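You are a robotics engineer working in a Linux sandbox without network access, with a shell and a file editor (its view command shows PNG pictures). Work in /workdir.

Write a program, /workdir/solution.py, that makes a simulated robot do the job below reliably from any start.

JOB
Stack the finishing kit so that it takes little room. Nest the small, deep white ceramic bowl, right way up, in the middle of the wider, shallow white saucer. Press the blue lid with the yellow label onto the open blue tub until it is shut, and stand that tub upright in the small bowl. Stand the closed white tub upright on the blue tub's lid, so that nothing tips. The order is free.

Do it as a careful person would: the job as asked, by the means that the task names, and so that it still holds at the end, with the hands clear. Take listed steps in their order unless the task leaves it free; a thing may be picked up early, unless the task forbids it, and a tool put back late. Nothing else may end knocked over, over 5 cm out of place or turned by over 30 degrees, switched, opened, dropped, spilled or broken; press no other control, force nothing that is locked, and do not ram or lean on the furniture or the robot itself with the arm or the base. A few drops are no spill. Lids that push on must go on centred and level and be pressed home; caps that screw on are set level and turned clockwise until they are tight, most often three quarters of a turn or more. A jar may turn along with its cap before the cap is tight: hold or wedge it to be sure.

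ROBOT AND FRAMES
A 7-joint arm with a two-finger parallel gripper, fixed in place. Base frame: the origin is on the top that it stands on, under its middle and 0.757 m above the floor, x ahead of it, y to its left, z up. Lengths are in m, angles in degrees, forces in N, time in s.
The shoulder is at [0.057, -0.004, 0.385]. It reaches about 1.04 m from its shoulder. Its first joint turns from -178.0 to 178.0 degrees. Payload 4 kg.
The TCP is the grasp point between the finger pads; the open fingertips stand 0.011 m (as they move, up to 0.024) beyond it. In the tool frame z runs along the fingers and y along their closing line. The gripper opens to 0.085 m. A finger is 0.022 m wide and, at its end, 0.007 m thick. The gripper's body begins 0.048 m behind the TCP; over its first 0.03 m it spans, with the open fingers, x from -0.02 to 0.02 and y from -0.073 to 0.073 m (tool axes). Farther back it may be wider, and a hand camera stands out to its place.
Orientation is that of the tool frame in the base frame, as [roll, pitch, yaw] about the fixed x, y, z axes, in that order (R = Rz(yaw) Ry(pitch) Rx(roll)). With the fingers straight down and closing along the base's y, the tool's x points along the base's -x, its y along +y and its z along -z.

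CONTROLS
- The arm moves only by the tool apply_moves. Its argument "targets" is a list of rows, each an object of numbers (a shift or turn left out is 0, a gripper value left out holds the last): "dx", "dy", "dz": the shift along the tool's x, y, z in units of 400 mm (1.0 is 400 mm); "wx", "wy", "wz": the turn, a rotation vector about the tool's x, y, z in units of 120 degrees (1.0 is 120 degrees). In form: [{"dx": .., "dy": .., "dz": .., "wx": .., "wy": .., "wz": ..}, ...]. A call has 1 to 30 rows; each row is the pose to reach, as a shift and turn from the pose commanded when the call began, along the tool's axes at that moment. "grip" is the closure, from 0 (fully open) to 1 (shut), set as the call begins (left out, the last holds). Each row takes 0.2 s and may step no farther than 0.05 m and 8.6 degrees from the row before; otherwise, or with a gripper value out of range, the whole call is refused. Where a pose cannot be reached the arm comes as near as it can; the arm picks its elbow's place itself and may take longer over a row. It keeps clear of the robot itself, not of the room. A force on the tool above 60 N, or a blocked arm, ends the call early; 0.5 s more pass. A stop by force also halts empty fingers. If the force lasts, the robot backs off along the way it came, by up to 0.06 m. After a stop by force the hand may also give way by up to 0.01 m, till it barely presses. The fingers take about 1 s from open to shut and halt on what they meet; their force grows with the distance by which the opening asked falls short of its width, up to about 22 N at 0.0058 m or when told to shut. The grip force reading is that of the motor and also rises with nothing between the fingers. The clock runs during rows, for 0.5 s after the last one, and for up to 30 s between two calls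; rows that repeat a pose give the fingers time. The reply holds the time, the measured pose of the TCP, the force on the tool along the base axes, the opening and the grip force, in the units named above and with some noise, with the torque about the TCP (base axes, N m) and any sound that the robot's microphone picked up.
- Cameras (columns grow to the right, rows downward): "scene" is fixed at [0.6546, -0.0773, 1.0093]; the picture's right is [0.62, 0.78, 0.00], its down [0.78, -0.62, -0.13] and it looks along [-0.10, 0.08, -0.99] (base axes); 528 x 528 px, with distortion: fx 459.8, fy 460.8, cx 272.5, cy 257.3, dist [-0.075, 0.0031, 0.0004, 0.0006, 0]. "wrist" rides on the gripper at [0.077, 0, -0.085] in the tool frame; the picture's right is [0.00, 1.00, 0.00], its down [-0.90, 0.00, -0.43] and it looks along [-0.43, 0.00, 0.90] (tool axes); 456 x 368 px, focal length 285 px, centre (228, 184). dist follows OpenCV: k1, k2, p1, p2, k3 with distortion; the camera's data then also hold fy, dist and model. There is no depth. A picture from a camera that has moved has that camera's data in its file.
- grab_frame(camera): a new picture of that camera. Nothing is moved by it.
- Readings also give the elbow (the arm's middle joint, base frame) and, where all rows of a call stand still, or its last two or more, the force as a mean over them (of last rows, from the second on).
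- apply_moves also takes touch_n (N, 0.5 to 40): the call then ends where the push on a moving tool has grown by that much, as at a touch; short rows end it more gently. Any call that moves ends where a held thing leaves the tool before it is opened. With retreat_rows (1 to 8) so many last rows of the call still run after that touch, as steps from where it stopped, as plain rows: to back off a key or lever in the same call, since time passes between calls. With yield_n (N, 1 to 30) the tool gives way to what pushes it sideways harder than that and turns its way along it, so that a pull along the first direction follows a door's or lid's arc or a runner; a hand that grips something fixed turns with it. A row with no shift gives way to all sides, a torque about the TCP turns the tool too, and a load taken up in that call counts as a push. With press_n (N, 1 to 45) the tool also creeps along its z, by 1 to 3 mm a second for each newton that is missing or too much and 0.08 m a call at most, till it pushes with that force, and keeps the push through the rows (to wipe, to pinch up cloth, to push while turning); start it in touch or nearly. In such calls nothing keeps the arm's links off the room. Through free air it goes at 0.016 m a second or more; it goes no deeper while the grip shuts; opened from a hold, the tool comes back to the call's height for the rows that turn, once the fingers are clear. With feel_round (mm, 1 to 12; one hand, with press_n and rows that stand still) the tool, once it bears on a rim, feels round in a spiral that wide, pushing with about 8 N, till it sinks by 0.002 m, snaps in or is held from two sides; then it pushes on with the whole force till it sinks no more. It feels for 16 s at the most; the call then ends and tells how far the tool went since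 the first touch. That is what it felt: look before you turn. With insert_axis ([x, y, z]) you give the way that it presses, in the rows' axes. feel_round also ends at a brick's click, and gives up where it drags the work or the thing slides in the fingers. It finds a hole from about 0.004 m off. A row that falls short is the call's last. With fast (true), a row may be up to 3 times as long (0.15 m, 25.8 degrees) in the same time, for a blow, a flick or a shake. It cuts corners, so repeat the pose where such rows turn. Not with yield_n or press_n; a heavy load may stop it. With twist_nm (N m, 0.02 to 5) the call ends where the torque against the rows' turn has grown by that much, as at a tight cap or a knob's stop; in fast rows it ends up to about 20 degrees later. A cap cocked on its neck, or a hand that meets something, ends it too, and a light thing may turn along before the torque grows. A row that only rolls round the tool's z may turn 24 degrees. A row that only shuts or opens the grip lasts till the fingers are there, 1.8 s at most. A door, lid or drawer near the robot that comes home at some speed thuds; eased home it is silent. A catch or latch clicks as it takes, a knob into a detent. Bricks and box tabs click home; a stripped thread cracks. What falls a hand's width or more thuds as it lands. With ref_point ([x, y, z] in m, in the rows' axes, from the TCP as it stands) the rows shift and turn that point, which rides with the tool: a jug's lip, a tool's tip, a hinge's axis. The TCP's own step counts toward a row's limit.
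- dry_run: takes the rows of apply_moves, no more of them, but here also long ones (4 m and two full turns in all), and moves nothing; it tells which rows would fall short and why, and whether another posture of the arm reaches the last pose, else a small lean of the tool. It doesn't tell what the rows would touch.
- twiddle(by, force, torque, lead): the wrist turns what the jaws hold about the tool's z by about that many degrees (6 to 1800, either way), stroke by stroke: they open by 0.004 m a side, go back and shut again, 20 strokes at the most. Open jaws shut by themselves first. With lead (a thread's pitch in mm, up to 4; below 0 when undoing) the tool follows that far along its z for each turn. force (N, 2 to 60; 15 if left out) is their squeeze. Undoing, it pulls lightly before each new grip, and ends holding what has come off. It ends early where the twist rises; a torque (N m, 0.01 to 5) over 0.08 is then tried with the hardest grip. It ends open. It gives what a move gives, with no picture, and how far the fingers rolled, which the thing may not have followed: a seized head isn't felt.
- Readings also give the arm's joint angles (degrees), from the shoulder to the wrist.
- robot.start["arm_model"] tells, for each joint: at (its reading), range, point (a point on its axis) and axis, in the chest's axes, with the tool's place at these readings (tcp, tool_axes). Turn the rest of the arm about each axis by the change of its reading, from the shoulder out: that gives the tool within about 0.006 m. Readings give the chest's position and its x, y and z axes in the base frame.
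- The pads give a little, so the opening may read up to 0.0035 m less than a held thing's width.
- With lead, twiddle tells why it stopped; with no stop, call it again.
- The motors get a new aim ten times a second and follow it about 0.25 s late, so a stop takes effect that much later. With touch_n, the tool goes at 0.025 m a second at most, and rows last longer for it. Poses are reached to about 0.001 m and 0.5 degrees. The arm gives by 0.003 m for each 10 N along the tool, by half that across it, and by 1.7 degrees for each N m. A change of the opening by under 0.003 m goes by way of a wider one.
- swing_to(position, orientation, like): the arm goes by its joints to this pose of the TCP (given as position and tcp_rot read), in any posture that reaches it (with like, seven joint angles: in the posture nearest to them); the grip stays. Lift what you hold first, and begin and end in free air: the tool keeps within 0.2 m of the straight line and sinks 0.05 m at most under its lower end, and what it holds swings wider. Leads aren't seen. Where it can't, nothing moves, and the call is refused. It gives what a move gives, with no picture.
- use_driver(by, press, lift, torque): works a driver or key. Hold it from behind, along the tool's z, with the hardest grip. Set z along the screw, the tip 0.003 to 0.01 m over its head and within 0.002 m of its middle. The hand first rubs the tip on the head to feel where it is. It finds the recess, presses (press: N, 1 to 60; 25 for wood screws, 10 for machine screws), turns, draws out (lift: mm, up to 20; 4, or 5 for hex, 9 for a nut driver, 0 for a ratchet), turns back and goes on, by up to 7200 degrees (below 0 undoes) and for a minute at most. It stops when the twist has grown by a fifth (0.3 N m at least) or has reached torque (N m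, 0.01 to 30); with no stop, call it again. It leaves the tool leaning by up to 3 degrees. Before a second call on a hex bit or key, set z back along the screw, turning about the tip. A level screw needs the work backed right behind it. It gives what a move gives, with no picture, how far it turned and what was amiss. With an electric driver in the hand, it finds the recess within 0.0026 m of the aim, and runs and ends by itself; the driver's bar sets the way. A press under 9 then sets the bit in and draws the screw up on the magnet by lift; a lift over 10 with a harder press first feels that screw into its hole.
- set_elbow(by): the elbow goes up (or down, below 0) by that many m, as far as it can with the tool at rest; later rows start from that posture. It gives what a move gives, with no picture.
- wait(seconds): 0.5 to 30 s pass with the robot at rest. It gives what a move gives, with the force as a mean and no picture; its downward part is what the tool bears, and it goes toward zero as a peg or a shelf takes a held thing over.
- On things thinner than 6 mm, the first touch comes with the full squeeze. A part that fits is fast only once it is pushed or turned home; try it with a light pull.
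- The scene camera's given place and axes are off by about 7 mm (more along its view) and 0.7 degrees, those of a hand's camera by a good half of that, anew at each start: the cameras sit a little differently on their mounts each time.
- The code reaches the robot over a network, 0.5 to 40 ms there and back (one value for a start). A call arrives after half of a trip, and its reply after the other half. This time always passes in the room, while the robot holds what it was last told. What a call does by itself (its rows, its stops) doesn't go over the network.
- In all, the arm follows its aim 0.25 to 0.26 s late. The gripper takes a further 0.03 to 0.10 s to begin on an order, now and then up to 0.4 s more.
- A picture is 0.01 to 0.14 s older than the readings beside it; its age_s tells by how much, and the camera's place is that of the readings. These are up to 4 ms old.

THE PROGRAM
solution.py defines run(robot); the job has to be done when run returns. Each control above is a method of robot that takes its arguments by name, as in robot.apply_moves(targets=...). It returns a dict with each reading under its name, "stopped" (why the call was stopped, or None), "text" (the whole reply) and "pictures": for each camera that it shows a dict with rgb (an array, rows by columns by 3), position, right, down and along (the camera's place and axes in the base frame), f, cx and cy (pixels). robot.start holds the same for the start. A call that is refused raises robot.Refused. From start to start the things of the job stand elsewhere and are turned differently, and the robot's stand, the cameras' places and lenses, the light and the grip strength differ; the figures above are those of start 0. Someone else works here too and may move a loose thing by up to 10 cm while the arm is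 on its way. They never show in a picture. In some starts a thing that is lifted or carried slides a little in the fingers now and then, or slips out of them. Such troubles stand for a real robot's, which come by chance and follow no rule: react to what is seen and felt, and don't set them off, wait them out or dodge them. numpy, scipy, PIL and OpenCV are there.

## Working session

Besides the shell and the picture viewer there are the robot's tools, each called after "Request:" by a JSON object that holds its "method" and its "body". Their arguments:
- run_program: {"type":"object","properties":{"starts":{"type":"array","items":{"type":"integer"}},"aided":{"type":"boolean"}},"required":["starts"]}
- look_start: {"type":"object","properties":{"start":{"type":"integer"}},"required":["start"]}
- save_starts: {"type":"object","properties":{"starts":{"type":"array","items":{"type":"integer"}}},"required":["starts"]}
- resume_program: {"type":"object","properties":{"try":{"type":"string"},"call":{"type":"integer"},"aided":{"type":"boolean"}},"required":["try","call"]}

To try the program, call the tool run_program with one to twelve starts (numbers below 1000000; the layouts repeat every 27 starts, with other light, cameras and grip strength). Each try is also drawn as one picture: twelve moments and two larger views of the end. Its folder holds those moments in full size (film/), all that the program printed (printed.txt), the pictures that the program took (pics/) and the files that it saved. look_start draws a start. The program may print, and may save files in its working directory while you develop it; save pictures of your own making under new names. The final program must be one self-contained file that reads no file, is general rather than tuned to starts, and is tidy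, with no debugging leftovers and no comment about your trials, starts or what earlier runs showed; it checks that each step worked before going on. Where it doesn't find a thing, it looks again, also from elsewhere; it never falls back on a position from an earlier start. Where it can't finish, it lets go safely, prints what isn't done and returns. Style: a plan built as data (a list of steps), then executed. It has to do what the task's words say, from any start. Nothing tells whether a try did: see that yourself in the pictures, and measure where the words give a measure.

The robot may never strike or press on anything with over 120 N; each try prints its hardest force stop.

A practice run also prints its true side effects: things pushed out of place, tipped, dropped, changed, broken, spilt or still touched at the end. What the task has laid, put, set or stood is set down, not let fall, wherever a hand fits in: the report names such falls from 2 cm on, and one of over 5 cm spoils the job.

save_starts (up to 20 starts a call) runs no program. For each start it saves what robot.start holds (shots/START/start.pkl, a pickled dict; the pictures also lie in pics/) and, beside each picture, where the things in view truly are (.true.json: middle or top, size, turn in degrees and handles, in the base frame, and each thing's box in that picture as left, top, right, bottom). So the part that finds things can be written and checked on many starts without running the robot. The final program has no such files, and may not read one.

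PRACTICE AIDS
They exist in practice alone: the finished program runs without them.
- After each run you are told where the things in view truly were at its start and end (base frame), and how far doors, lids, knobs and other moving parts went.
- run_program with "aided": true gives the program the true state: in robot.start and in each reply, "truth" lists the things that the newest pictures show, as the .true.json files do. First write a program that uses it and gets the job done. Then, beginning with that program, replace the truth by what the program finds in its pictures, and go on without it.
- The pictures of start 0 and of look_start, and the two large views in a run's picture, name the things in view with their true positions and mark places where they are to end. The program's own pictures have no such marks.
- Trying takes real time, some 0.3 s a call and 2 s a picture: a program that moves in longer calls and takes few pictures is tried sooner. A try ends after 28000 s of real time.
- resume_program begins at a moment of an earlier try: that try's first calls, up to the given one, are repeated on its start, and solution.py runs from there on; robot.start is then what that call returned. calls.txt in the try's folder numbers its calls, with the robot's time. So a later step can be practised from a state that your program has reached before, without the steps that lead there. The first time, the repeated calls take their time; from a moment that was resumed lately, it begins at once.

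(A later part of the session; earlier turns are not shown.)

```bash
cd /workdir; cat shots/1/pics/000_scene.true.json; echo; python3 -c "
import json,pickle,numpy as np
for s in range(40):
    t=json.load(open(f'shots/{s}/pics/000_scene.true.json'))
    d=pickle.load(open(f'shots/{s}/start.pkl','rb'))
    print(s,d['position'],d['tcp_rot'],d['pictures']['scene']['position'],d['pictures']['scene']['f'],d['pictures']['wrist']['f'],d['chest position'][2], d['joint angles'] if s<27 else '')
    print('   ',' | '.join(f\"{x['name'][:4]}{x['name'][-3:]} {x.get('centre')} r{np.hypot(x['centre'][0]-.057,x['centre'][1]):.2f}\" for x in t['things'] if 'centre' in x and x['name']!='wax tub lid'))
"
```

```text
{"time_s": 0.0, "things": [{"name": "dip dish", "centre": [0.756, 0.231, 0.012], "size": [0.085, 0.083, 0.03], "yaw": -7.0, "tilt": 0, "foot_top_z": [-0.003, 0.027], "box": [302, 329, 341, 369]}, {"name": "trinket dish", "centre": [0.894, 0.177, 0.009], "size": [0.11, 0.11, 0.024], "yaw": 86.0, "tilt": 0, "foot_top_z": [-0.003, 0.021], "box": [300, 394, 353, 450]}, {"name": "flux tub", "centre": [0.459, 0.518, 0.008], "size": [0.04, 0.04, 0.021], "yaw": -158.0, "tilt": 0, "foot_top_z": [-0.003, 0.018], "box": [363, 189, 380, 207]}, {"name": "flux tub lid", "centre": [0.63, 0.37, 0.002], "size": [0.048, 0.048, 0.01], "yaw": 90.0, "tilt": 0, "foot_top_z": [-0.003, 0.007], "box": [340, 269, 360, 288]}, {"name": "amplifier gain knob", "centre": [0.146, 0.4, 0.196], "handles": [[0.146, 0.4, 0.2]], "moves": "turns", "axis": [0.0, 0.0, -1.0], "pivot": [0.146, 0.4, 0.189], "now": 135.0, "shut_open": [0.0, 270.0], "box": [275, 65, 285, 76]}, {"name": "amplifier volume knob", "centre": [0.146, 0.462, 0.196], "handles": [[0.146, 0.462, 0.2]], "moves": "turns", "axis": [0.0, 0.0, -1.0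], "pivot": [0.146, 0.462, 0.189], "now": 135.0, "shut_open": [0.0, 270.0], "box": [299, 58, 308, 68]}, {"name": "input jack plug", "centre": [0.148, 0.348, 0.196], "size": [0.013, 0.013, 0.072], "yaw": 90.0, "tilt": 0, "foot_top_z": [0.16, 0.232], "box": [258, 61, 263, 81]}, {"name": "practice amplifier", "centre": [0.12, 0.44, 0.093], "size": [0.24, 0.14, 0.193], "yaw": 90.0, "tilt": 0, "foot_top_z": [-0.003, 0.19], "box": [236, 45, 346, 142]}, {"name": "microfibre cloth", "centre": [0.322, 0.407, 0.0], "corners": [[0.233, 0.491, 0.003], [0.24, 0.315, 0.0], [0.416, 0.321, 0.0], [0.409, 0.496, 0.002]], "top_z": 0.003, "box": [264, 136, 354, 213]}, {"name": "white wax dauber", "centre": [0.28, 0.545, 0.032], "size": [0.027, 0.027, 0.07], "yaw": 90.0, "tilt": 0, "foot_top_z": [-0.003, 0.067], "box": [343, 126, 355, 147]}, {"name": "grey oil dauber", "centre": [0.34, 0.55, 0.032], "size": [0.027, 0.027, 0.07], "yaw": 90.0, "tilt": 0, "foot_top_z": [-0.003, 0.067], "box": [355, 142, 367, 164]}, {"name": "soldering heat knob", "centre": [0.216, 0.647, 0.08], "handles": [[0.216, 0.647, 0.084]], "moves": "turns", "axis": [0.0, 0.0, -1.0], "pivot": [0.216, 0.647, 0.073], "now": 0.0, "shut_open": [0.0, 270.0], "box": [371, 89, 380, 100]}, {"name": "guitar lead", "centre": [0.129, 0.201, 0.041], "corners": [[-0.111, 0.167, 0.004], [-0.055, 0.018, 0.003], [0.48, 0.203, 0.003], [0.452, 0.253, 0.003]], "top_z": 0.278, "box": [162, 47, 276, 252]}, {"name": "rosewood offcut", "centre": [0.48, 0.39, 0.001], "size": [0.15, 0.064, 0.008], "yaw": 86.0, "tilt": 0, "foot_top_z": [-0.003, 0.005], "box": [297, 204, 362, 244]}, {"name": "guitar jack plug", "centre": [0.326, 0.205, 0.007], "size": [0.013, 0.013, 0.072], "yaw": 90.0, "tilt": 90, "foot_top_z": [0.0, 0.013], "box": [232, 188, 246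, 215]}, {"name": "soldering station", "centre": [0.19, 0.665, 0.035], "size": [0.11, 0.125, 0.075], "yaw": 90.0, "tilt": 0, "foot_top_z": [-0.003, 0.072], "box": [344, 68, 404, 127]}]}
0 [0.4172, -0.3064, 0.2627] [-180.0, 0.0, -180.0] [ 0.6546 -0.0773  1.0093] 459.8 285.1 0.3846 [-35.0, 30.0, 8.7, 94.4, -5.3, 55.9, -134.5]
    dip ish [0.84, -0.078, 0.015] r0.79 | trinish [0.636, -0.077, 0.012] r0.58 | fluxtub [0.761, 0.231, 0.011] r0.74 | wax tub [0.48, 0.0, 0.014] r0.42 | fluxlid [0.77, 0.17, 0.005] r0.73
1 [0.2699, 0.4171, 0.3067] [-180.0, 0.0, 180.0] [0.8843 0.0774 0.9664] 436.5 285.1 0.3849 [57.9, 26.9, -7.8, 90.7, 4.0, 62.6, 113.3]
    dip ish [0.756, 0.231, 0.012] r0.74 | trinish [0.894, 0.177, 0.009] r0.86 | fluxtub [0.459, 0.518, 0.008] r0.66 | fluxlid [0.63, 0.37, 0.002] r0.68 | amplnob [0.146, 0.4, 0.196] r0.41 | amplnob [0.146, 0.462, 0.196] r0.47 | inpulug [0.148, 0.348, 0.196] r0.36 | pracier [0.12, 0.44, 0.093] r0.44 | microth [0.322, 0.407, 0.0] r0.49 | whitber [0.28, 0.545, 0.032] r0.59 | greyber [0.34, 0.55, 0.032] r0.62 | soldnob [0.216, 0.647, 0.08] r0.67 | guitead [0.129, 0.201, 0.041] r0.21 | rosecut [0.48, 0.39, 0.001] r0.58 | guitlug [0.326, 0.205, 0.007] r0.34 | soldion [0.19, 0.665, 0.035] r0.68
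2 [0.3161, 0.2766, 0.307] [-180.0, 0.0, 180.0] [0.6347 0.0246 0.9481] 509.7 285.1 0.3849 [41.7, 16.1, -6.6, 107.5, 2.2, 56.6, 130.8]
    dip ish [0.728, 0.599, 0.012] r0.90 | trinish [0.781, 0.196, 0.009] r0.75 | fluxtub [0.615, 0.438, 0.008] r0.71 | wax tub [0.8, 0.08, 0.011] r0.75 | fluxlid [0.63, 0.37, 0.002] r0.68 | guitlug [0.326, 0.205, 0.007] r0.34 | ampltch [0.151, 0.525, 0.2] r0.53 | pracier [0.12, 0.44, 0.093] r0.44 | microth [0.322, 0.407, 0.0] r0.49 | guitead [0.129, 0.201, 0.041] r0.21 | guitnob [0.241, 0.013, 0.068] r0.18 | rosecut [0.48, 0.39, 0.001] r0.58 | guitnob [0.28, -0.023, 0.075] r0.22 | whitber [0.28, 0.545, 0.032] r0.59 | greyber [0.34, 0.55, 0.032] r0.62 | trebtud [0.318, -0.045, 0.076] r0.26
3 [0.542, -0.042, 0.3235] [180.0, 0.0, 180.0] [0.7513 0.0619 1.3366] 664.8 285.1 0.3849 [23.2, 32.3, 46.1, 87.0, -24.1, 71.0, -153.7]
    dip ish [0.817, 0.012, 0.015] r0.76 | trinish [0.546, -0.102, 0.012] r0.50 | fluxtub [0.789, 0.211, 0.011] r0.76 | fluxlid [0.72, 0.17, 0.005] r0.68 | guitick [0.571, 0.188, 0.004] r0.55
4 [0.4767, 0.0995, 0.3427] [180.0, 0.1, 179.9] [ 0.9448 -0.0633  1.0169] 452.3 285.1 0.3848 [-30.9, 42.3, -79.1, 93.1, 42.1, 80.3, 126.9]
    dip ish [1.029, -0.002, 0.015] r0.97 | trinish [0.687, -0.095, 0.012] r0.64 | fluxtub [0.702, 0.233, 0.011] r0.69 | wax tub [0.48, 0.0, 0.014] r0.42 | fluxlid [0.77, 0.17, 0.005] r0.73 | guitick [0.621, 0.188, 0.004] r0.59 | basstud [0.348, 0.398, 0.079] r0.49
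5 [0.41, 0.3452, 0.3178] [-180.0, 0.0, 180.0] [0.908  0.1021 1.045 ] 424.5 285.1 0.3848 [40.0, 29.2, -7.0, 84.5, 3.7, 66.5, 132.4]
    dip ish [0.977, -0.071, 0.015] r0.92 | trinish [0.598, -0.011, 0.012] r0.54 | fluxtub [0.736, 0.166, 0.011] r0.70 | wax tub [0.38, 0.0, 0.014] r0.32 | fluxlid [0.67, 0.17, 0.005] r0.64 | tailece [0.252, 0.44, 0.076] r0.48 | guitnob [0.276, 0.52, 0.078] r0.56 | guitnob [0.313, 0.559, 0.071] r0.61 | guitlug [0.505, 0.474, 0.01] r0.65 | guitnob [0.253, 0.565, 0.074] r0.60 | guitick [0.521, 0.188, 0.004] r0.50 | electar [-0.092, 0.467, 0.047] r0.49 | inpulug [0.648, 0.652, 0.199] r0.88 | guitrap [0.148, 0.309, 0.009] r0.32 | rosecut [0.69, 0.32, 0.004] r0.71 | guitead [0.501, 0.671, 0.044] r0.80
6 [0.5385, 0.2806, 0.2806] [-180.0, 0.0, 180.0] [ 0.6013 -0.2814  1.0195] 391.8 285.1 0.3847 [20.2, 40.6, -18.9, 73.2, 13.1, 68.2, 140.3]
    dip ish [0.948, -0.08, 0.015] r0.89 | trinish [0.555, 0.031, 0.012] r0.50 | fluxtub [0.734, 0.23, 0.011] r0.72 | fluxlid [0.67, 0.17, 0.005] r0.64 | guitick [0.521, 0.188, 0.004] r0.50 | rosecut [0.69, 0.32, 0.004] r0.71 | guitlug [0.505, 0.474, 0.01] r0.65 | microth [0.707, 0.478, 0.003] r0.81 | tailece [0.252, 0.44, 0.076] r0.48 | inpulug [0.648, 0.652, 0.199] r0.88 | browber [0.835, 0.165, 0.035] r0.80 | wirijig [0.84, 0.25, 0.018] r0.82 | guitnob [0.276, 0.52, 0.078] r0.56 | guitnob [0.313, 0.559, 0.071] r0.61 | amplnob [0.7, 0.654, 0.199] r0.92
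7 [0.2475, 0.3872, 0.3318] [-180.0, 0.0, 180.0] [0.5834 0.5502 0.9887] 429.5 285.1 0.3846 [58.4, 20.9, -7.7, 95.2, 3.0, 64.1, 113.1]
    dip ish [0.732, 0.553, 0.012] r0.87 | trinish [0.897, 0.26, 0.009] r0.88 | fluxtub [0.451, 0.521, 0.008] r0.65 | wax tub [0.8, 0.08, 0.011] r0.75 | fluxlid [0.63, 0.37, 0.002] r0.68 | inpulug [0.148, 0.348, 0.196] r0.36 | amplnob [0.146, 0.4, 0.196] r0.41 | amplnob [0.146, 0.462, 0.196] r0.47 | ampltch [0.151, 0.525, 0.2] r0.53 | pracier [0.12, 0.44, 0.093] r0.44 | microth [0.322, 0.407, 0.0] r0.49 | whitber [0.28, 0.545, 0.032] r0.59 | greyber [0.34, 0.55, 0.032] r0.62 | soldnob [0.216, 0.647, 0.08] r0.67 | guitead [0.129, 0.201, 0.041] r0.21 | guitlug [0.326, 0.205, 0.007] r0.34
8 [0.5249, 0.1403, 0.3114] [180.0, 0.0, -180.0] [0.6848 0.1693 0.9885] 466.7 285.1 0.3847 [-12.0, 37.4, -49.2, 85.4, 29.1, 70.7, 139.0]
    dip ish [0.79, 0.404, 0.012] r0.84 | trinish [0.721, 0.219, 0.009] r0.70 | fluxtub [0.439, 0.538, 0.008] r0.66 | wax tub [0.8, 0.08, 0.011] r0.75 | fluxlid [0.63, 0.37, 0.002] r0.68 | basstud [0.402, -0.052, 0.076] r0.35 | guitick [0.612, 0.222, 0.001] r0.60 | tailece [0.36, -0.048, 0.073] r0.31 | trebtud [0.318, -0.045, 0.076] r0.26 | guitlug [0.326, 0.205, 0.007] r0.34 | rosecut [0.48, 0.39, 0.001] r0.58 | guitrap [0.491, -0.152, 0.006] r0.46 | electar [0.333, -0.392, 0.044] r0.48 | inpulug [0.148, 0.348, 0.196] r0.36
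9 [0.5418, 0.0443, 0.266] [180.0, 0.1, 180.0] [ 0.7275 -0.1165  1.0012] 443.3 285.1 0.3849 [-28.3, 45.6, -60.0, 89.8, 41.4, 69.2, 140.3]
    dip ish [0.818, -0.006, 0.015] r0.76 | trinish [0.69, -0.093, 0.012] r0.64 | fluxtub [0.881, 0.236, 0.011] r0.86 | fluxlid [0.82, 0.17, 0.005] r0.78 | guitick [0.671, 0.188, 0.004] r0.64 | basstud [0.398, 0.398, 0.079] r0.52 | guitrap [0.298, 0.309, 0.009] r0.39
10 [0.4317, 0.1798, 0.2457] [-180.0, 0.0, -180.0] [0.593  0.099  1.0724] 413.6 285.1 0.3848 [3.9, 28.9, -30.8, 105.9, 18.8, 50.2, 136.3]
    dip ish [0.91, -0.091, 0.015] r0.86 | trinish [0.677, -0.023, 0.012] r0.62 | fluxtub [0.693, 0.23, 0.011] r0.68 | wax tub [0.38, 0.0, 0.014] r0.32 | fluxlid [0.67, 0.17, 0.005] r0.64 | guitick [0.521, 0.188, 0.004] r0.50 | basstud [0.248, 0.398, 0.079] r0.44 | tailece [0.252, 0.44, 0.076] r0.48 | guitlug [0.505, 0.474, 0.01] r0.65 | rosecut [0.69, 0.32, 0.004] r0.71 | trebtud [0.255, 0.482, 0.079] r0.52 | guitrap [0.148, 0.309, 0.009] r0.32 | guitnob [0.276, 0.52, 0.078] r0.56 | notcdge [0.112, 0.279, 0.004] r0.28 | guitnob [0.313, 0.559, 0.071] r0.61
11 [0.3681, -0.2509, 0.3071] [-180.0, 0.0, -180.0] [ 0.5852 -0.3333  1.0281] 391.5 285.1 0.3848 [-30.5, 18.2, 11.5, 104.4, -4.2, 57.9, -136.3]
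    dip ish [0.975, 0.016, 0.015] r0.92 | trinish [0.512, -0.029, 0.012] r0.46 | fluxtub [0.618, 0.238, 0.011] r0.61 | wax tub [0.38, 0.0, 0.014] r0.32 | fluxlid [0.67, 0.17, 0.005] r0.64
12 [0.491, 0.233, 0.3352] [180.0, 0.0, 180.0] [0.5642 0.2064 1.0868] 406.0 285.1 0.3849 [9.4, 31.3, -30.9, 82.3, 16.4, 70.9, 138.0]
    dip ish [1.028, -0.021, 0.015] r0.97 | trinish [0.593, 0.08, 0.012] r0.54 | fluxtub [0.79, 0.181, 0.011] r0.76 | wax tub [0.43, 0.0, 0.014] r0.37 | fluxlid [0.72, 0.17, 0.005] r0.68 | guitick [0.571, 0.188, 0.004] r0.55 | basstud [0.298, 0.398, 0.079] r0.47 | tailece [0.302, 0.44, 0.076] r0.50 | trebtud [0.305, 0.482, 0.079] r0.54 | guitlug [0.555, 0.474, 0.01] r0.69 | guitnob [0.326, 0.52, 0.078] r0.59 | rosecut [0.74, 0.32, 0.004] r0.75 | guitnob [0.363, 0.559, 0.071] r0.64 | guitrap [0.198, 0.309, 0.009] r0.34
13 [0.5433, -0.0035, 0.3314] [-180.0, 0.0, 180.0] [0.8684 0.2262 0.987 ] 538.8 285.1 0.3849 [41.3, 48.2, 83.3, 86.6, -47.8, 87.2, -138.3]
    dip ish [0.913, -0.053, 0.015] r0.86 | trinish [0.661, 0.04, 0.012] r0.61 | fluxtub [0.738, 0.241, 0.011] r0.72 | wax tub [0.43, 0.0, 0.014] r0.37 | fluxlid [0.72, 0.17, 0.005] r0.68 | guitick [0.571, 0.188, 0.004] r0.55
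14 [0.3894, 0.3454, 0.3227] [-180.0, 0.0, -180.0] [0.7624 0.1045 0.9523] 523.7 285.1 0.3849 [41.5, 27.2, -7.2, 87.0, 3.6, 66.1, 130.7]
    dip ish [0.844, 0.008, 0.015] r0.79 | trinish [0.699, 0.025, 0.012] r0.64 | fluxtub [0.874, 0.242, 0.011] r0.85 | wax tub [0.58, 0.0, 0.014] r0.52 | fluxlid [0.87, 0.17, 0.005] r0.83 | basstud [0.448, 0.398, 0.079] r0.56 | tailece [0.452, 0.44, 0.076] r0.59 | trebtud [0.455, 0.482, 0.079] r0.63 | electar [0.108, 0.467, 0.047] r0.47 | guitnob [0.476, 0.52, 0.078] r0.67 | guitrap [0.348, 0.309, 0.009] r0.42 | notcdge [0.312, 0.279, 0.004] r0.38 | guitnob [0.453, 0.565, 0.074] r0.69 | guitnob [0.513, 0.559, 0.071] r0.72 | capoapo [0.193, 0.277, 0.011] r0.31 | capover [0.192, 0.273, 0.01] r0.30
15 [0.4249, 0.184, 0.2412] [180.0, 0.1, 180.0] [ 0.4073 -0.2767  1.0541] 451.0 285.1 0.3848 [7.1, 28.1, -27.2, 107.2, 16.7, 48.5, 137.2]
    dip ish [0.865, -0.127, 0.012] r0.82 | trinish [0.757, -0.309, 0.009] r0.77 | fluxtub [0.614, -0.009, 0.008] r0.56 | fluxlid [0.636, -0.255, 0.002] r0.63 | ampltch [0.408, 0.193, 0.2] r0.40 | amplnob [0.359, 0.153, 0.196] r0.34 | amplnob [0.315, 0.109, 0.196] r0.28 | pracier [0.325, 0.155, 0.093] r0.31 | inpulug [0.28, 0.071, 0.196] r0.23 | soldnob [0.54, 0.234, 0.08] r0.54 | soldtch [0.578, 0.267, 0.084] r0.59 | whitber [0.513, 0.117, 0.032] r0.47 | soldion [0.534, 0.265, 0.035] r0.55 | greyber [0.559, 0.078, 0.032] r0.51 | pracord [0.318, 0.332, 0.02] r0.42 | soldord [0.42, 0.391, 0.013] r0.53
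16 [0.4346, -0.1962, 0.2854] [-180.0, 0.0, 180.0] [ 0.5811 -0.1132  1.0627] 395.7 285.1 0.3847 [-6.8, 24.2, 29.2, 102.3, -13.8, 57.0, -138.5]
    dip ish [0.971, -0.089, 0.015] r0.92 | trinish [0.625, -0.068, 0.012] r0.57 | fluxtub [0.658, 0.238, 0.011] r0.65 | wax tub [0.43, 0.0, 0.014] r0.37 | fluxlid [0.72, 0.17, 0.005] r0.68
17 [0.4893, -0.2364, 0.3302] [-180.0, 0.0, 180.0] [ 0.7252 -0.1168  1.0124] 432.8 285.1 0.3849 [-12.9, 29.1, 25.4, 84.4, -12.9, 69.5, -139.9]
    dip ish [0.862, -0.036, 0.015] r0.81 | trinish [0.674, -0.018, 0.012] r0.62 | fluxtub [0.837, 0.237, 0.011] r0.82 | wax tub [0.48, 0.0, 0.014] r0.42 | fluxlid [0.77, 0.17, 0.005] r0.73
18 [0.4614, 0.2871, 0.2377] [-180.0, 0.0, 180.0] [0.0416 0.4822 1.0271] 456.7 285.1 0.3848 [26.2, 35.7, -14.7, 90.9, 10.4, 54.8, 135.7]
    dip ish [0.738, 0.722, 0.015] r0.99 | trinish [0.518, 0.58, 0.012] r0.74 | fluxtub [0.401, 0.725, 0.011] r0.80 | fluxlid [0.389, 0.629, 0.005] r0.71 | guitick [0.271, 0.537, 0.004] r0.58
19 [0.4859, 0.0599, 0.3325] [-180.0, 0.0, -180.0] [ 0.6146 -0.0054  1.0048] 585.5 285.1 0.3848 [-31.4, 33.9, -62.7, 94.0, 31.5, 71.7, 142.4]
    dip ish [0.768, -0.083, 0.015] r0.72 | trinish [0.602, -0.016, 0.012] r0.55 | fluxtub [0.804, 0.236, 0.011] r0.78 | fluxlid [0.77, 0.17, 0.005] r0.73 | guitick [0.621, 0.188, 0.004] r0.59 | basstud [0.348, 0.398, 0.079] r0.49
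20 [0.5013, 0.1054, 0.2423] [-180.0, 0.0, 180.0] [ 0.7564 -0.11    1.0482] 455.6 285.1 0.3848 [-14.8, 37.7, -44.2, 98.1, 30.6, 56.9, 139.4]
    dip ish [0.963, -0.016, 0.015] r0.91 | trinish [0.695, -0.072, 0.012] r0.64 | fluxtub [0.713, 0.239, 0.011] r0.70 | wax tub [0.38, 0.0, 0.014] r0.32 | fluxlid [0.67, 0.17, 0.005] r0.64 | guitick [0.521, 0.188, 0.004] r0.50 | rosecut [0.69, 0.32, 0.004] r0.71 | browber [0.835, 0.165, 0.035] r0.80 | guitlug [0.505, 0.474, 0.01] r0.65 | wirijig [0.84, 0.25, 0.018] r0.82 | tailece [0.252, 0.44, 0.076] r0.48
21 [0.4878, 0.0707, 0.325] [180.0, 0.0, -180.0] [ 0.5774 -0.1803  0.9834] 445.8 285.1 0.3849 [-29.5, 34.8, -62.2, 94.2, 32.3, 71.0, 140.6]
    dip ish [0.871, -0.109, 0.015] r0.82 | trinish [0.694, -0.008, 0.012] r0.64 | fluxtub [0.838, 0.163, 0.011] r0.80 | fluxlid [0.77, 0.17, 0.005] r0.73 | guitick [0.621, 0.188, 0.004] r0.59
22 [0.4473, 0.1961, 0.2357] [180.0, 0.0, -180.0] [ 0.6063 -0.0329  1.0047] 402.2 285.1 0.3851 [7.4, 31.7, -28.2, 102.7, 18.8, 50.2, 135.8]
    dip ish [0.785, -0.114, 0.015] r0.74 | trinish [0.632, 0.044, 0.012] r0.58 | fluxtub [0.836, 0.159, 0.011] r0.80 | wax tub [0.48, 0.0, 0.014] r0.42 | fluxlid [0.77, 0.17, 0.005] r0.73 | guitick [0.621, 0.188, 0.004] r0.59 | tailece [0.352, 0.44, 0.076] r0.53 | guitrap [0.248, 0.309, 0.009] r0.36 | trebtud [0.355, 0.482, 0.079] r0.57 | notcdge [0.212, 0.279, 0.004] r0.32 | guitnob [0.376, 0.52, 0.078] r0.61 | electar [0.008, 0.467, 0.047] r0.47 | guitlug [0.605, 0.474, 0.01] r0.72 | guitnob [0.413, 0.559, 0.071] r0.66 | guitnob [0.353, 0.565, 0.074] r0.64
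23 [0.4108, 0.3675, 0.3188] [180.0, 0.0, -180.0] [0.6873 0.001  0.92  ] 506.5 285.1 0.3849 [42.8, 31.2, -5.5, 80.8, 3.1, 68.2, 131.3]
    dip ish [0.764, 0.557, 0.012] r0.90 | trinish [0.852, 0.307, 0.009] r0.85 | fluxtub [0.646, 0.445, 0.008] r0.74 | fluxlid [0.63, 0.37, 0.002] r0.68 | amplnob [0.146, 0.462, 0.196] r0.47 | rosecut [0.48, 0.39, 0.001] r0.58 | microth [0.322, 0.407, 0.0] r0.49 | greyber [0.34, 0.55, 0.032] r0.62 | guitlug [0.326, 0.205, 0.007] r0.34 | whitber [0.28, 0.545, 0.032] r0.59 | pracier [0.12, 0.44, 0.093] r0.44 | wirijig [0.55, 0.54, 0.015] r0.73 | soldron [0.382, 0.635, 0.031] r0.71 | guitick [0.612, 0.221, 0.001] r0.60 | browber [0.635, 0.535, 0.032] r0.79 | soldest [0.403, 0.635, 0.017] r0.72
24 [0.5367, 0.0848, 0.2422] [180.0, 0.0, 180.0] [ 0.5532 -0.1636  0.9856] 470.1 285.1 0.3848 [-18.0, 42.4, -47.4, 91.7, 34.4, 61.4, 141.1]
    dip ish [0.767, -0.054, 0.015] r0.71 | trinish [0.613, 0.037, 0.012] r0.56 | fluxtub [0.84, 0.214, 0.011] r0.81 | fluxlid [0.77, 0.17, 0.005] r0.73 | guitick [0.621, 0.188, 0.004] r0.59 | basstud [0.348, 0.398, 0.079] r0.49 | rosecut [0.79, 0.32, 0.004] r0.80 | tailece [0.352, 0.44, 0.076] r0.53 | guitrap [0.248, 0.309, 0.009] r0.36 | notcdge [0.212, 0.279, 0.004] r0.32 | guitlug [0.605, 0.474, 0.01] r0.72
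25 [0.5305, -0.1178, 0.3018] [-180.0, 0.0, -180.0] [0.5741 0.1653 1.0041] 403.4 285.1 0.3848 [16.8, 35.6, 51.3, 89.0, -29.0, 69.5, -140.4]
    dip ish [0.884, -0.013, 0.015] r0.83 | trinish [0.628, 0.012, 0.012] r0.57 | fluxtub [0.718, 0.242, 0.011] r0.70 | wax tub [0.48, 0.0, 0.014] r0.42 | fluxlid [0.77, 0.17, 0.005] r0.73 | guitick [0.621, 0.188, 0.004] r0.59
26 [0.5415, -0.047, 0.297] [180.0, 0.0, 180.0] [0.77   0.0985 0.9792] 491.8 285.1 0.3849 [22.0, 33.9, 44.9, 89.6, -25.3, 67.0, -152.0]
    dip ish [0.78, 0.531, 0.012] r0.90 | trinish [0.851, 0.276, 0.009] r0.84 | fluxtub [0.429, 0.538, 0.008] r0.65 | wax tub [0.8, 0.08, 0.011] r0.75 | fluxlid [0.63, 0.37, 0.002] r0.68 | basstud [0.402, -0.052, 0.076] r0.35 | tailece [0.36, -0.048, 0.073] r0.31 | guitrap [0.491, -0.152, 0.006] r0.46 | trebtud [0.318, -0.045, 0.076] r0.26 | notcdge [0.521, -0.188, 0.001] r0.50 | electar [0.333, -0.392, 0.044] r0.48 | guitnob [0.28, -0.023, 0.075] r0.22 | guitnob [0.235, -0.047, 0.071] r0.18 | guitnob [0.241, 0.013, 0.068] r0.18 | capover [0.527, -0.308, 0.007] r0.56 | capoapo [0.523, -0.306, 0.008] r0.56
27 [0.5485, 0.1579, 0.3131] [180.0, 0.0, -180.0] [0.8136 0.0821 0.9533] 491.2 285.1 0.3849 
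    dip ish [0.84, -0.078, 0.015] r0.79 | trinish [0.636, -0.077, 0.012] r0.58 | fluxtub [0.761, 0.231, 0.011] r0.74 | wax tub [0.48, 0.0, 0.014] r0.42 | fluxlid [0.77, 0.17, 0.005] r0.73 | guitick [0.621, 0.188, 0.004] r0.59 | basstud [0.348, 0.398, 0.079] r0.49 | tailece [0.352, 0.44, 0.076] r0.53 | rosecut [0.79, 0.32, 0.004] r0.80 | guitlug [0.605, 0.474, 0.01] r0.72 | trebtud [0.355, 0.482, 0.079] r0.57
28 [0.3497, 0.3307, 0.322] [-180.0, 0.0, 180.0] [0.815  0.3389 1.0077] 541.9 285.1 0.3847 
    dip ish [0.756, 0.231, 0.012] r0.74 | trinish [0.894, 0.177, 0.009] r0.86 | fluxtub [0.459, 0.518, 0.008] r0.66 | wax tub [0.8, 0.08, 0.011] r0.75 | fluxlid [0.63, 0.37, 0.002] r0.68 | amplnob [0.146, 0.4, 0.196] r0.41 | amplnob [0.146, 0.462, 0.196] r0.47 | ampltch [0.151, 0.525, 0.2] r0.53 | microth [0.322, 0.407, 0.0] r0.49 | guitlug [0.326, 0.205, 0.007] r0.34 | pracier [0.12, 0.44, 0.093] r0.44 | rosecut [0.48, 0.39, 0.001] r0.58 | greyber [0.34, 0.55, 0.032] r0.62 | whitber [0.28, 0.545, 0.032] r0.59 | guitead [0.129, 0.201, 0.041] r0.21 | soldnob [0.216, 0.647, 0.08] r0.67
29 [0.3281, 0.3065, 0.2486] [-180.0, 0.0, 180.0] [0.7477 0.0299 0.9335] 518.2 285.1 0.3848 
    dip ish [0.728, 0.599, 0.012] r0.90 | trinish [0.781, 0.196, 0.009] r0.75 | fluxtub [0.615, 0.438, 0.008] r0.71 | fluxlid [0.63, 0.37, 0.002] r0.68 | inpulug [0.148, 0.348, 0.196] r0.36 | guitlug [0.326, 0.205, 0.007] r0.34 | microth [0.322, 0.407, 0.0] r0.49 | ampltch [0.151, 0.525, 0.2] r0.53 | pracier [0.12, 0.44, 0.093] r0.44 | rosecut [0.48, 0.39, 0.001] r0.58 | guitead [0.129, 0.201, 0.041] r0.21 | whitber [0.28, 0.545, 0.032] r0.59 | greyber [0.34, 0.55, 0.032] r0.62 | guitnob [0.241, 0.013, 0.068] r0.18 | guitnob [0.28, -0.023, 0.075] r0.22 | guitick [0.612, 0.222, 0.001] r0.60
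30 [0.5432, -0.0057, 0.3185] [-180.0, 0.0, 180.0] [ 0.6054 -0.1284  0.9878] 450.0 285.1 0.3848 
    dip ish [0.817, 0.012, 0.015] r0.76 | trinish [0.546, -0.102, 0.012] r0.50 | fluxtub [0.789, 0.211, 0.011] r0.76 | fluxlid [0.72, 0.17, 0.005] r0.68 | guitick [0.571, 0.188, 0.004] r0.55
31 [0.4537, 0.2035, 0.2888] [180.0, 0.0, -180.0] [0.8907 0.2102 1.0284] 513.4 285.1 0.3848 
    dip ish [1.029, -0.002, 0.015] r0.97 | trinish [0.687, -0.095, 0.012] r0.64 | fluxtub [0.702, 0.233, 0.011] r0.69 | wax tub [0.48, 0.0, 0.014] r0.42 | fluxlid [0.77, 0.17, 0.005] r0.73 | basstud [0.348, 0.398, 0.079] r0.49 | guitick [0.621, 0.188, 0.004] r0.59 | tailece [0.352, 0.44, 0.076] r0.53 | guitrap [0.248, 0.309, 0.009] r0.36 | notcdge [0.212, 0.279, 0.004] r0.32 | electar [0.008, 0.467, 0.047] r0.47 | guitlug [0.605, 0.474, 0.01] r0.72
32 [0.4193, 0.1538, 0.3037] [-180.0, 0.0, -180.0] [0.8442 0.1239 1.0516] 507.3 285.1 0.3847 
    dip ish [0.977, -0.071, 0.015] r0.92 | trinish [0.598, -0.011, 0.012] r0.54 | fluxtub [0.736, 0.166, 0.011] r0.70 | wax tub [0.38, 0.0, 0.014] r0.32 | fluxlid [0.67, 0.17, 0.005] r0.64 | guitick [0.521, 0.188, 0.004] r0.50 | guitrap [0.148, 0.309, 0.009] r0.32 | guitlug [0.505, 0.474, 0.01] r0.65 | rosecut [0.69, 0.32, 0.004] r0.71 | notcdge [0.112, 0.279, 0.004] r0.28
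33 [0.5106, 0.1375, 0.2661] [-180.0, 0.0, 180.0] [ 0.6385 -0.4066  1.3476] 554.9 285.1 0.385 
    dip ish [0.948, -0.08, 0.015] r0.89 | trinish [0.555, 0.031, 0.012] r0.50 | fluxtub [0.734, 0.23, 0.011] r0.72 | wax tub [0.38, 0.0, 0.014] r0.32 | fluxlid [0.67, 0.17, 0.005] r0.64 | guitick [0.521, 0.188, 0.004] r0.50 | rosecut [0.69, 0.32, 0.004] r0.71 | browber [0.835, 0.165, 0.035] r0.80 | guitlug [0.505, 0.474, 0.01] r0.65 | wirijig [0.84, 0.25, 0.018] r0.82
34 [0.5401, -0.0608, 0.2726] [-180.0, 0.0, -180.0] [0.508 0.352 1.02 ] 378.0 285.1 0.3848 
    dip ish [0.732, 0.553, 0.012] r0.87 | trinish [0.897, 0.26, 0.009] r0.88 | fluxtub [0.451, 0.521, 0.008] r0.65 | wax tub [0.8, 0.08, 0.011] r0.75 | fluxlid [0.63, 0.37, 0.002] r0.68 | basstud [0.402, -0.052, 0.076] r0.35 | tailece [0.36, -0.048, 0.073] r0.31 | guitrap [0.491, -0.152, 0.006] r0.46 | trebtud [0.318, -0.045, 0.076] r0.26 | notcdge [0.521, -0.188, 0.001] r0.50 | electar [0.333, -0.392, 0.044] r0.48 | guitnob [0.28, -0.023, 0.075] r0.22 | capover [0.527, -0.308, 0.007] r0.56 | guitnob [0.235, -0.047, 0.071] r0.18 | capoapo [0.523, -0.306, 0.008] r0.56 | guitnob [0.241, 0.013, 0.068] r0.18
35 [0.439, 0.3206, 0.2965] [180.0, 0.0, -180.0] [0.5052 0.3291 1.0072] 430.1 285.1 0.3847 
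    dip ish [0.79, 0.404, 0.012] r0.84 | trinish [0.721, 0.219, 0.009] r0.70 | fluxtub [0.439, 0.538, 0.008] r0.66 | fluxlid [0.63, 0.37, 0.002] r0.68 | inpulug [0.148, 0.348, 0.196] r0.36 | rosecut [0.48, 0.39, 0.001] r0.58 | amplnob [0.146, 0.4, 0.196] r0.41 | guitlug [0.326, 0.205, 0.007] r0.34 | microth [0.322, 0.407, 0.0] r0.49 | amplnob [0.146, 0.462, 0.196] r0.47 | guitick [0.612, 0.222, 0.001] r0.60 | greyber [0.34, 0.55, 0.032] r0.62 | wirijig [0.55, 0.54, 0.015] r0.73 | whitber [0.28, 0.545, 0.032] r0.59 | pracier [0.12, 0.44, 0.093] r0.44 | browber [0.635, 0.535, 0.032] r0.79
36 [0.5434, 0.0131, 0.2367] [-180.0, 0.1, 180.0] [ 0.8251 -0.1497  0.9713] 474.1 285.1 0.3847 
    dip ish [0.818, -0.006, 0.015] r0.76 | trinish [0.69, -0.093, 0.012] r0.64 | fluxtub [0.881, 0.236, 0.011] r0.86 | fluxlid [0.82, 0.17, 0.005] r0.78 | guitick [0.671, 0.188, 0.004] r0.64 | basstud [0.398, 0.398, 0.079] r0.52 | guitrap [0.298, 0.309, 0.009] r0.39
37 [0.5387, -0.0713, 0.2523] [180.0, 0.0, -180.0] [0.7492 0.3268 1.0076] 440.8 285.1 0.3848 
    dip ish [0.91, -0.091, 0.015] r0.86 | trinish [0.677, -0.023, 0.012] r0.62 | fluxtub [0.693, 0.23, 0.011] r0.68 | wax tub [0.38, 0.0, 0.014] r0.32 | fluxlid [0.67, 0.17, 0.005] r0.64 | guitick [0.521, 0.188, 0.004] r0.50 | browber [0.835, 0.165, 0.035] r0.80
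38 [0.5202, 0.0317, 0.3061] [180.0, 0.1, -180.0] [ 0.5912 -0.1965  1.048 ] 382.7 285.1 0.3848 
    dip ish [0.975, 0.016, 0.015] r0.92 | trinish [0.512, -0.029, 0.012] r0.46 | fluxtub [0.618, 0.238, 0.011] r0.61 | fluxlid [0.67, 0.17, 0.005] r0.64 | guitick [0.521, 0.188, 0.004] r0.50 | browber [0.835, 0.165, 0.035] r0.80
39 [0.3611, 0.3522, 0.287] [180.0, 0.0, 180.0] [0.7313 0.0777 1.1038] 382.7 285.1 0.3848 
    dip ish [1.028, -0.021, 0.015] r0.97 | trinish [0.593, 0.08, 0.012] r0.54 | fluxtub [0.79, 0.181, 0.011] r0.76 | fluxlid [0.72, 0.17, 0.005] r0.68 | basstud [0.298, 0.398, 0.079] r0.47 | tailece [0.302, 0.44, 0.076] r0.50 | trebtud [0.305, 0.482, 0.079] r0.54 | guitnob [0.326, 0.52, 0.078] r0.59 | guitnob [0.363, 0.559, 0.071] r0.64 | electar [-0.042, 0.467, 0.047] r0.48 | guitnob [0.303, 0.565, 0.074] r0.62 | guitrap [0.198, 0.309, 0.009] r0.34 | notcdge [0.162, 0.279, 0.004] r0.30 | guitlug [0.555, 0.474, 0.01] r0.69 | guitick [0.571, 0.188, 0.004] r0.55 | capover [0.042, 0.273, 0.01] r0.27
```

```bash
cd /workdir; cat > kin.py <<'E'
import numpy as np
from scipy.spatial.transform import Rotation as Rot
class Arm:
    def __init__(s, start):
        m=start['arm_model']; C=np.array(start['chest axes'],float).T; o=np.array(start['chest position'],float)
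        s.q0=np.radians(m['at']); s.lim=np.radians(m['range'])
        s.pt=np.array(m['point'])@C.T+o; ax=np.array(m['axis'])@C.T; s.ax=ax/np.linalg.norm(ax,axis=1)[:,None]
        s.p0=C@np.array(m['tcp'])+o; s.R0=C@np.array(m['tool_axes']).T
    def fk(s,q):
        R=np.eye(3); t=np.zeros(3); P=[];A=[]
        for i in range(7):
            P.append(R@s.pt[i]+t); A.append(R@s.ax[i])
            Q=Rot.from_rotvec(s.ax[i]*(q[i]-s.q0[i])).as_matrix()
            t=R@(s.pt[i]-Q@s.pt[i])+t; R=R@Q
        return R@s.p0+t, R@s.R0, np.array(P), np.array(A)
    def ik(s,p,R,q,n=200):
        q=q.copy()
        for _ in range(n):
            pp,RR,P,A=s.fk(q)
            e=np.r_[p-pp,0.3*Rot.from_matrix(R@RR.T).as_rotvec()]
            if np.linalg.norm(e)<1e-4: break
            J=np.vstack([np.cross(A,pp-P).T,0.3*A.T])
            dq=J.T@np.linalg.solve(J@J.T+1e-4*np.eye(6),e)
            dq*=min(1,0.3/np.abs(dq).max())
            q=np.clip(q+dq,s.lim[:,0],s.lim[:,1])
        return q,np.linalg.norm(e)
def tool(az,tilt):
    return (Rot.from_euler('z',az,degrees=True)*Rot.from_euler('y',-tilt,degrees=True)*Rot.from_euler('x',180,degrees=True)).as_matrix()
if __name__=='__main__':
    import pickle
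    a=Arm(pickle.load(open('shots/0/start.pkl','rb')))
    p,R,P,A=a.fk(np.zeros(7)); print(p.round(4),R.round(3),P.round(4),A.round(3),sep='\n')
    print(tool(0,30).round(2))
    for tilt in range(0,80,10):
        row=[]
        for z in (0.01,0.05,0.1,0.2):
            r=.5;q=np.radians([0,50,0,60,0,60,0.])
            while True:
                q2,e=a.ik(np.array([r+.057,0,z]),tool(0,tilt),q,60)
                if e>2e-4 or q2[3]<np.radians(15): break
                q=q2;r+=.005
            row.append((round(r-.005,3),np.degrees(q[[1,3,5,6]]).round().tolist()))
        print(tilt,row)
E
python3 kin.py; python3 -c "
from PIL import Image
im=Image.new('RGB',(1500,600))
im.paste(Image.open('shots/13/pics/000_scene.png').crop((260,40,430,240)).resize((510,600),Image.LANCZOS),(0,0))
im.paste(Image.open('shots/17/pics/000_scene.png').crop((0,250,150,420)).resize((510,578),Image.LANCZOS),(510,0))
im.paste(Image.open('shots/25/pics/000_scene.png').crop((190,50,340,220)).resize((510,578),Image.LANCZOS),(1020,0))
im.save('v/a.png')"
```

```text
[5.9800e-02 1.4000e-03 1.4293e+00]
[[-1. -0.  0.]
 [ 0. -1. -0.]
 [ 0. -0.  1.]]
[[ 5.9800e-02  1.0000e-04  2.5630e-01]
 [ 5.9800e-02 -5.3000e-03  3.8460e-01]
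 [ 5.9800e-02 -1.1700e-02  5.9500e-01]
 [ 5.9800e-02 -5.3000e-03  8.0540e-01]
 [ 5.9800e-02  1.1000e-03  1.0137e+00]
 [ 5.9800e-02  1.3000e-03  1.1198e+00]
 [ 5.9800e-02  1.4000e-03  1.2872e+00]]
[[ 0.  0.  1.]
 [-0.  1.  0.]
 [-0. -0. -1.]
 [ 0.  1. -0.]
 [-0.  0. -1.]
 [ 0.  1.  0.]
 [-0.  0. -1.]]
[[ 0.87 -0.    0.5 ]
 [ 0.   -1.   -0.  ]
 [ 0.5   0.   -0.87]]
0 [(0.725, [87.0, 19.0, 74.0, 0.0]), (0.73, [85.0, 17.0, 78.0, 0.0]), (0.73, [81.0, 17.0, 82.0, 0.0]), (0.72, [73.0, 16.0, 91.0, 0.0])]
10 [(0.78, [88.0, 18.0, 64.0, 0.0]), (0.785, [86.0, 15.0, 69.0, 0.0]), (0.785, [82.0, 15.0, 73.0, 0.0]), (0.775, [74.0, 16.0, 80.0, 0.0])]
20 [(0.83, [89.0, 18.0, 53.0, 0.0]), (0.835, [86.0, 17.0, 57.0, 0.0]), (0.835, [82.0, 18.0, 60.0, 0.0]), (0.83, [75.0, 15.0, 70.0, 0.0])]
30 [(0.875, [90.0, 19.0, 41.0, 0.0]), (0.88, [87.0, 19.0, 44.0, 0.0]), (0.885, [84.0, 17.0, 49.0, 0.0]), (0.88, [76.0, 17.0, 57.0, 0.0])]
40 [(0.915, [93.0, 18.0, 29.0, -0.0]), (0.92, [89.0, 19.0, 31.0, -0.0]), (0.925, [85.0, 19.0, 35.0, -0.0]), (0.925, [78.0, 19.0, 43.0, 0.0])]
50 [(0.945, [96.0, 18.0, 16.0, -1.0]), (0.955, [94.0, 16.0, 20.0, -0.0]), (0.96, [89.0, 19.0, 22.0, -0.0]), (0.965, [81.0, 19.0, 30.0, -0.0])]
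60 [(0.965, [101.0, 16.0, 3.0, -2.0]), (0.975, [97.0, 18.0, 6.0, -1.0]), (0.985, [92.0, 18.0, 9.0, -1.0]), (0.495, [50.0, 60.0, 60.0, 0.0])]
70 [(0.97, [105.0, 17.0, -11.0, -2.0]), (0.985, [101.0, 16.0, -7.0, -3.0]), (1.0, [98.0, 16.0, -3.0, -3.0]), (0.495, [50.0, 60.0, 60.0, 0.0])]
```

View /workdir/v/a.png

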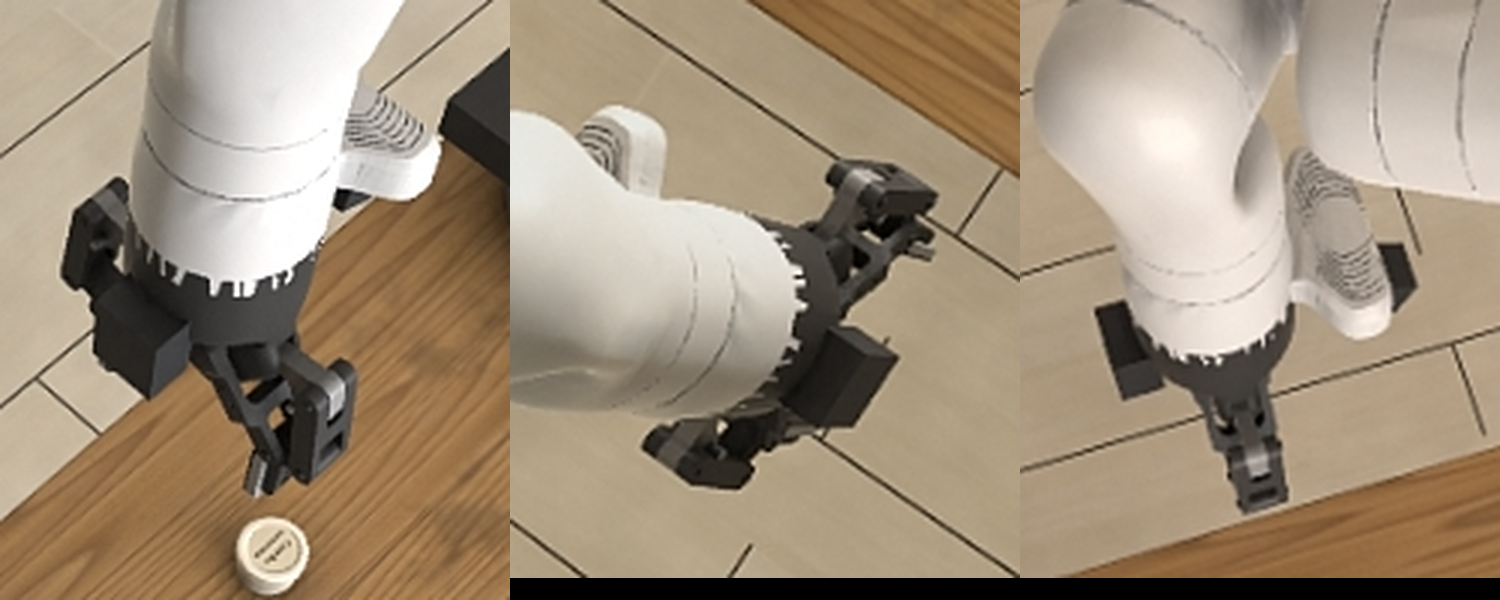

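```bash
cd /workdir; cat > exlib.py <<'E'

import pickle
class Ex:
    def __init__(s,robot):
        s.r=robot; s.st=robot.start; s.n=0; s.log=[]
        try: s.arm=Arm(robot.start)
        except KeyError: s.arm=None
    def pose(s):
        return np.array(s.st['position']),Rot.from_euler('xyz',s.st['tcp_rot'],degrees=True).as_matrix()
    def go(s,p,R,step=.04,ang=8,**k):
        p0,R0=s.pose(); d=R0.T@(np.array(p)-p0); w=Rot.from_matrix(R0.T@R).as_rotvec(degrees=True)
        n=int(max(1,np.ceil(np.linalg.norm(d)/step),np.ceil(np.linalg.norm(w)/ang)))
        if n>30:
            s.go((p0+p)/2,R0@Rot.from_rotvec(w/2,degrees=True).as_matrix(),step,ang,**k); return s.go(p,R,step,ang,**k)
        rows=[dict(zip(('dx','dy','dz','wx','wy','wz'),map(float,np.r_[d/.4,w/120]*(i+1)/n))) for i in range(n)]
        s.st=s.r.apply_moves(targets=rows,**k); s.rep('go',p,R); return s.st
    def rep(s,w,p,R):
        pp,RR=s.pose()
        print(w,'t%.1f'%s.st['clock'],'err',((pp-p)*1000).round(1),(Rot.from_matrix(RR@R.T).as_rotvec(degrees=True)).round(1),'F',s.st['wrist_force'],'w',s.st['grip_width'],s.st['finger_force'],s.st['stopped'],list(s.st['pictures']) if s.st.get('pictures') else '', [l for l in s.st['text'].split('\n') if 'ound' in l])
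    def swing(s,p,R):
        az=np.degrees(np.arctan2(p[1],p[0]-.06))
        q,e=s.arm.ik(np.array(p),R,np.radians([az,50,0,60,0,60,0.]))
        print('ik',np.degrees(q).round(),e)
        s.st=s.r.swing_to(position=list(map(float,p)),orientation=Rot.from_matrix(R).as_euler('xyz',degrees=True).tolist(),like=np.degrees(q).tolist()); s.rep('swing',p,R)
    def pic(s,name,cam='wrist'):
        x=s.r.grab_frame(camera=cam); s.log.append((name,cam,x)); pickle.dump(s.log,open('log.pkl','wb')); return x
def radial(p,tilt,yaw=0):
    return tool(np.degrees(np.arctan2(p[1],p[0]-.06)),tilt)@Rot.from_euler('z',yaw,degrees=True).as_matrix()
def aim(t,d,R):
    "TCP position so that the camera looks at t from distance d"
    return np.array(t)-R@np.array([-.43,0,.903])*d-R@np.array([.077,0,-.085])
E
sed '/^if __name__/,$d' kin.py > base.py; cat exlib.py >> base.py
cat > e1.py <<'E'
def run(robot):
    e=Ex(robot)
    T={t['name']:np.array(t['centre']) for t in robot.start['truth']} if isinstance(robot.start['truth'],list) else None
    print(str(robot.start['truth'])[:300])
    p=np.array([.66,-.08,.6]); R=tool(0,90)@Rot.from_euler('z',90,degrees=True).as_matrix()
    e.swing(np.array([.6,-.05,.35]),tool(0,30))
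    print(e.st['text'])
    e.swing(np.array([.72,-.08,.6]),R); e.pic('hand_side','scene')
    e.go(np.array([.72,-.08,.6]),tool(0,90)); print(e.st['text']); e.pic('hand_top','scene')
    e.go(np.array([.72,-.08,.6]),tool(0,90),grip=.43); e.r.wait(seconds=1); e.pic('hand_top48','scene');e.pic('w48')
    e.go(np.array([.72,-.08,.6]),tool(0,90),grip=1); e.r.wait(seconds=1); e.pic('hand_top0','scene');e.pic('w0')
    e.go(np.array([.72,-.08,.6]),tool(0,90),grip=0); e.r.wait(seconds=1)
    e.swing(np.array([.6,-.05,.25]),tool(0,30))
    for n in ['wax tub','trinket dish','dip dish','flux tub lid','flux tub']:
        t=T[n]
        for tilt,d in ((25,.25),(42,.17),(70,.17)):
            if n=='wax tub' and tilt==70: tilt=65
            R=radial(t,tilt); p=aim(t,d,R)
            if p[2]<.07: p=p+[0,0,.07-p[2]]
            e.go(p,R); e.pic(f'{n} {tilt}')
        e.go(p+[0,0,.08],radial(t,40))
E
cat base.py e1.py > solution.py
```

```text
(no output)
```

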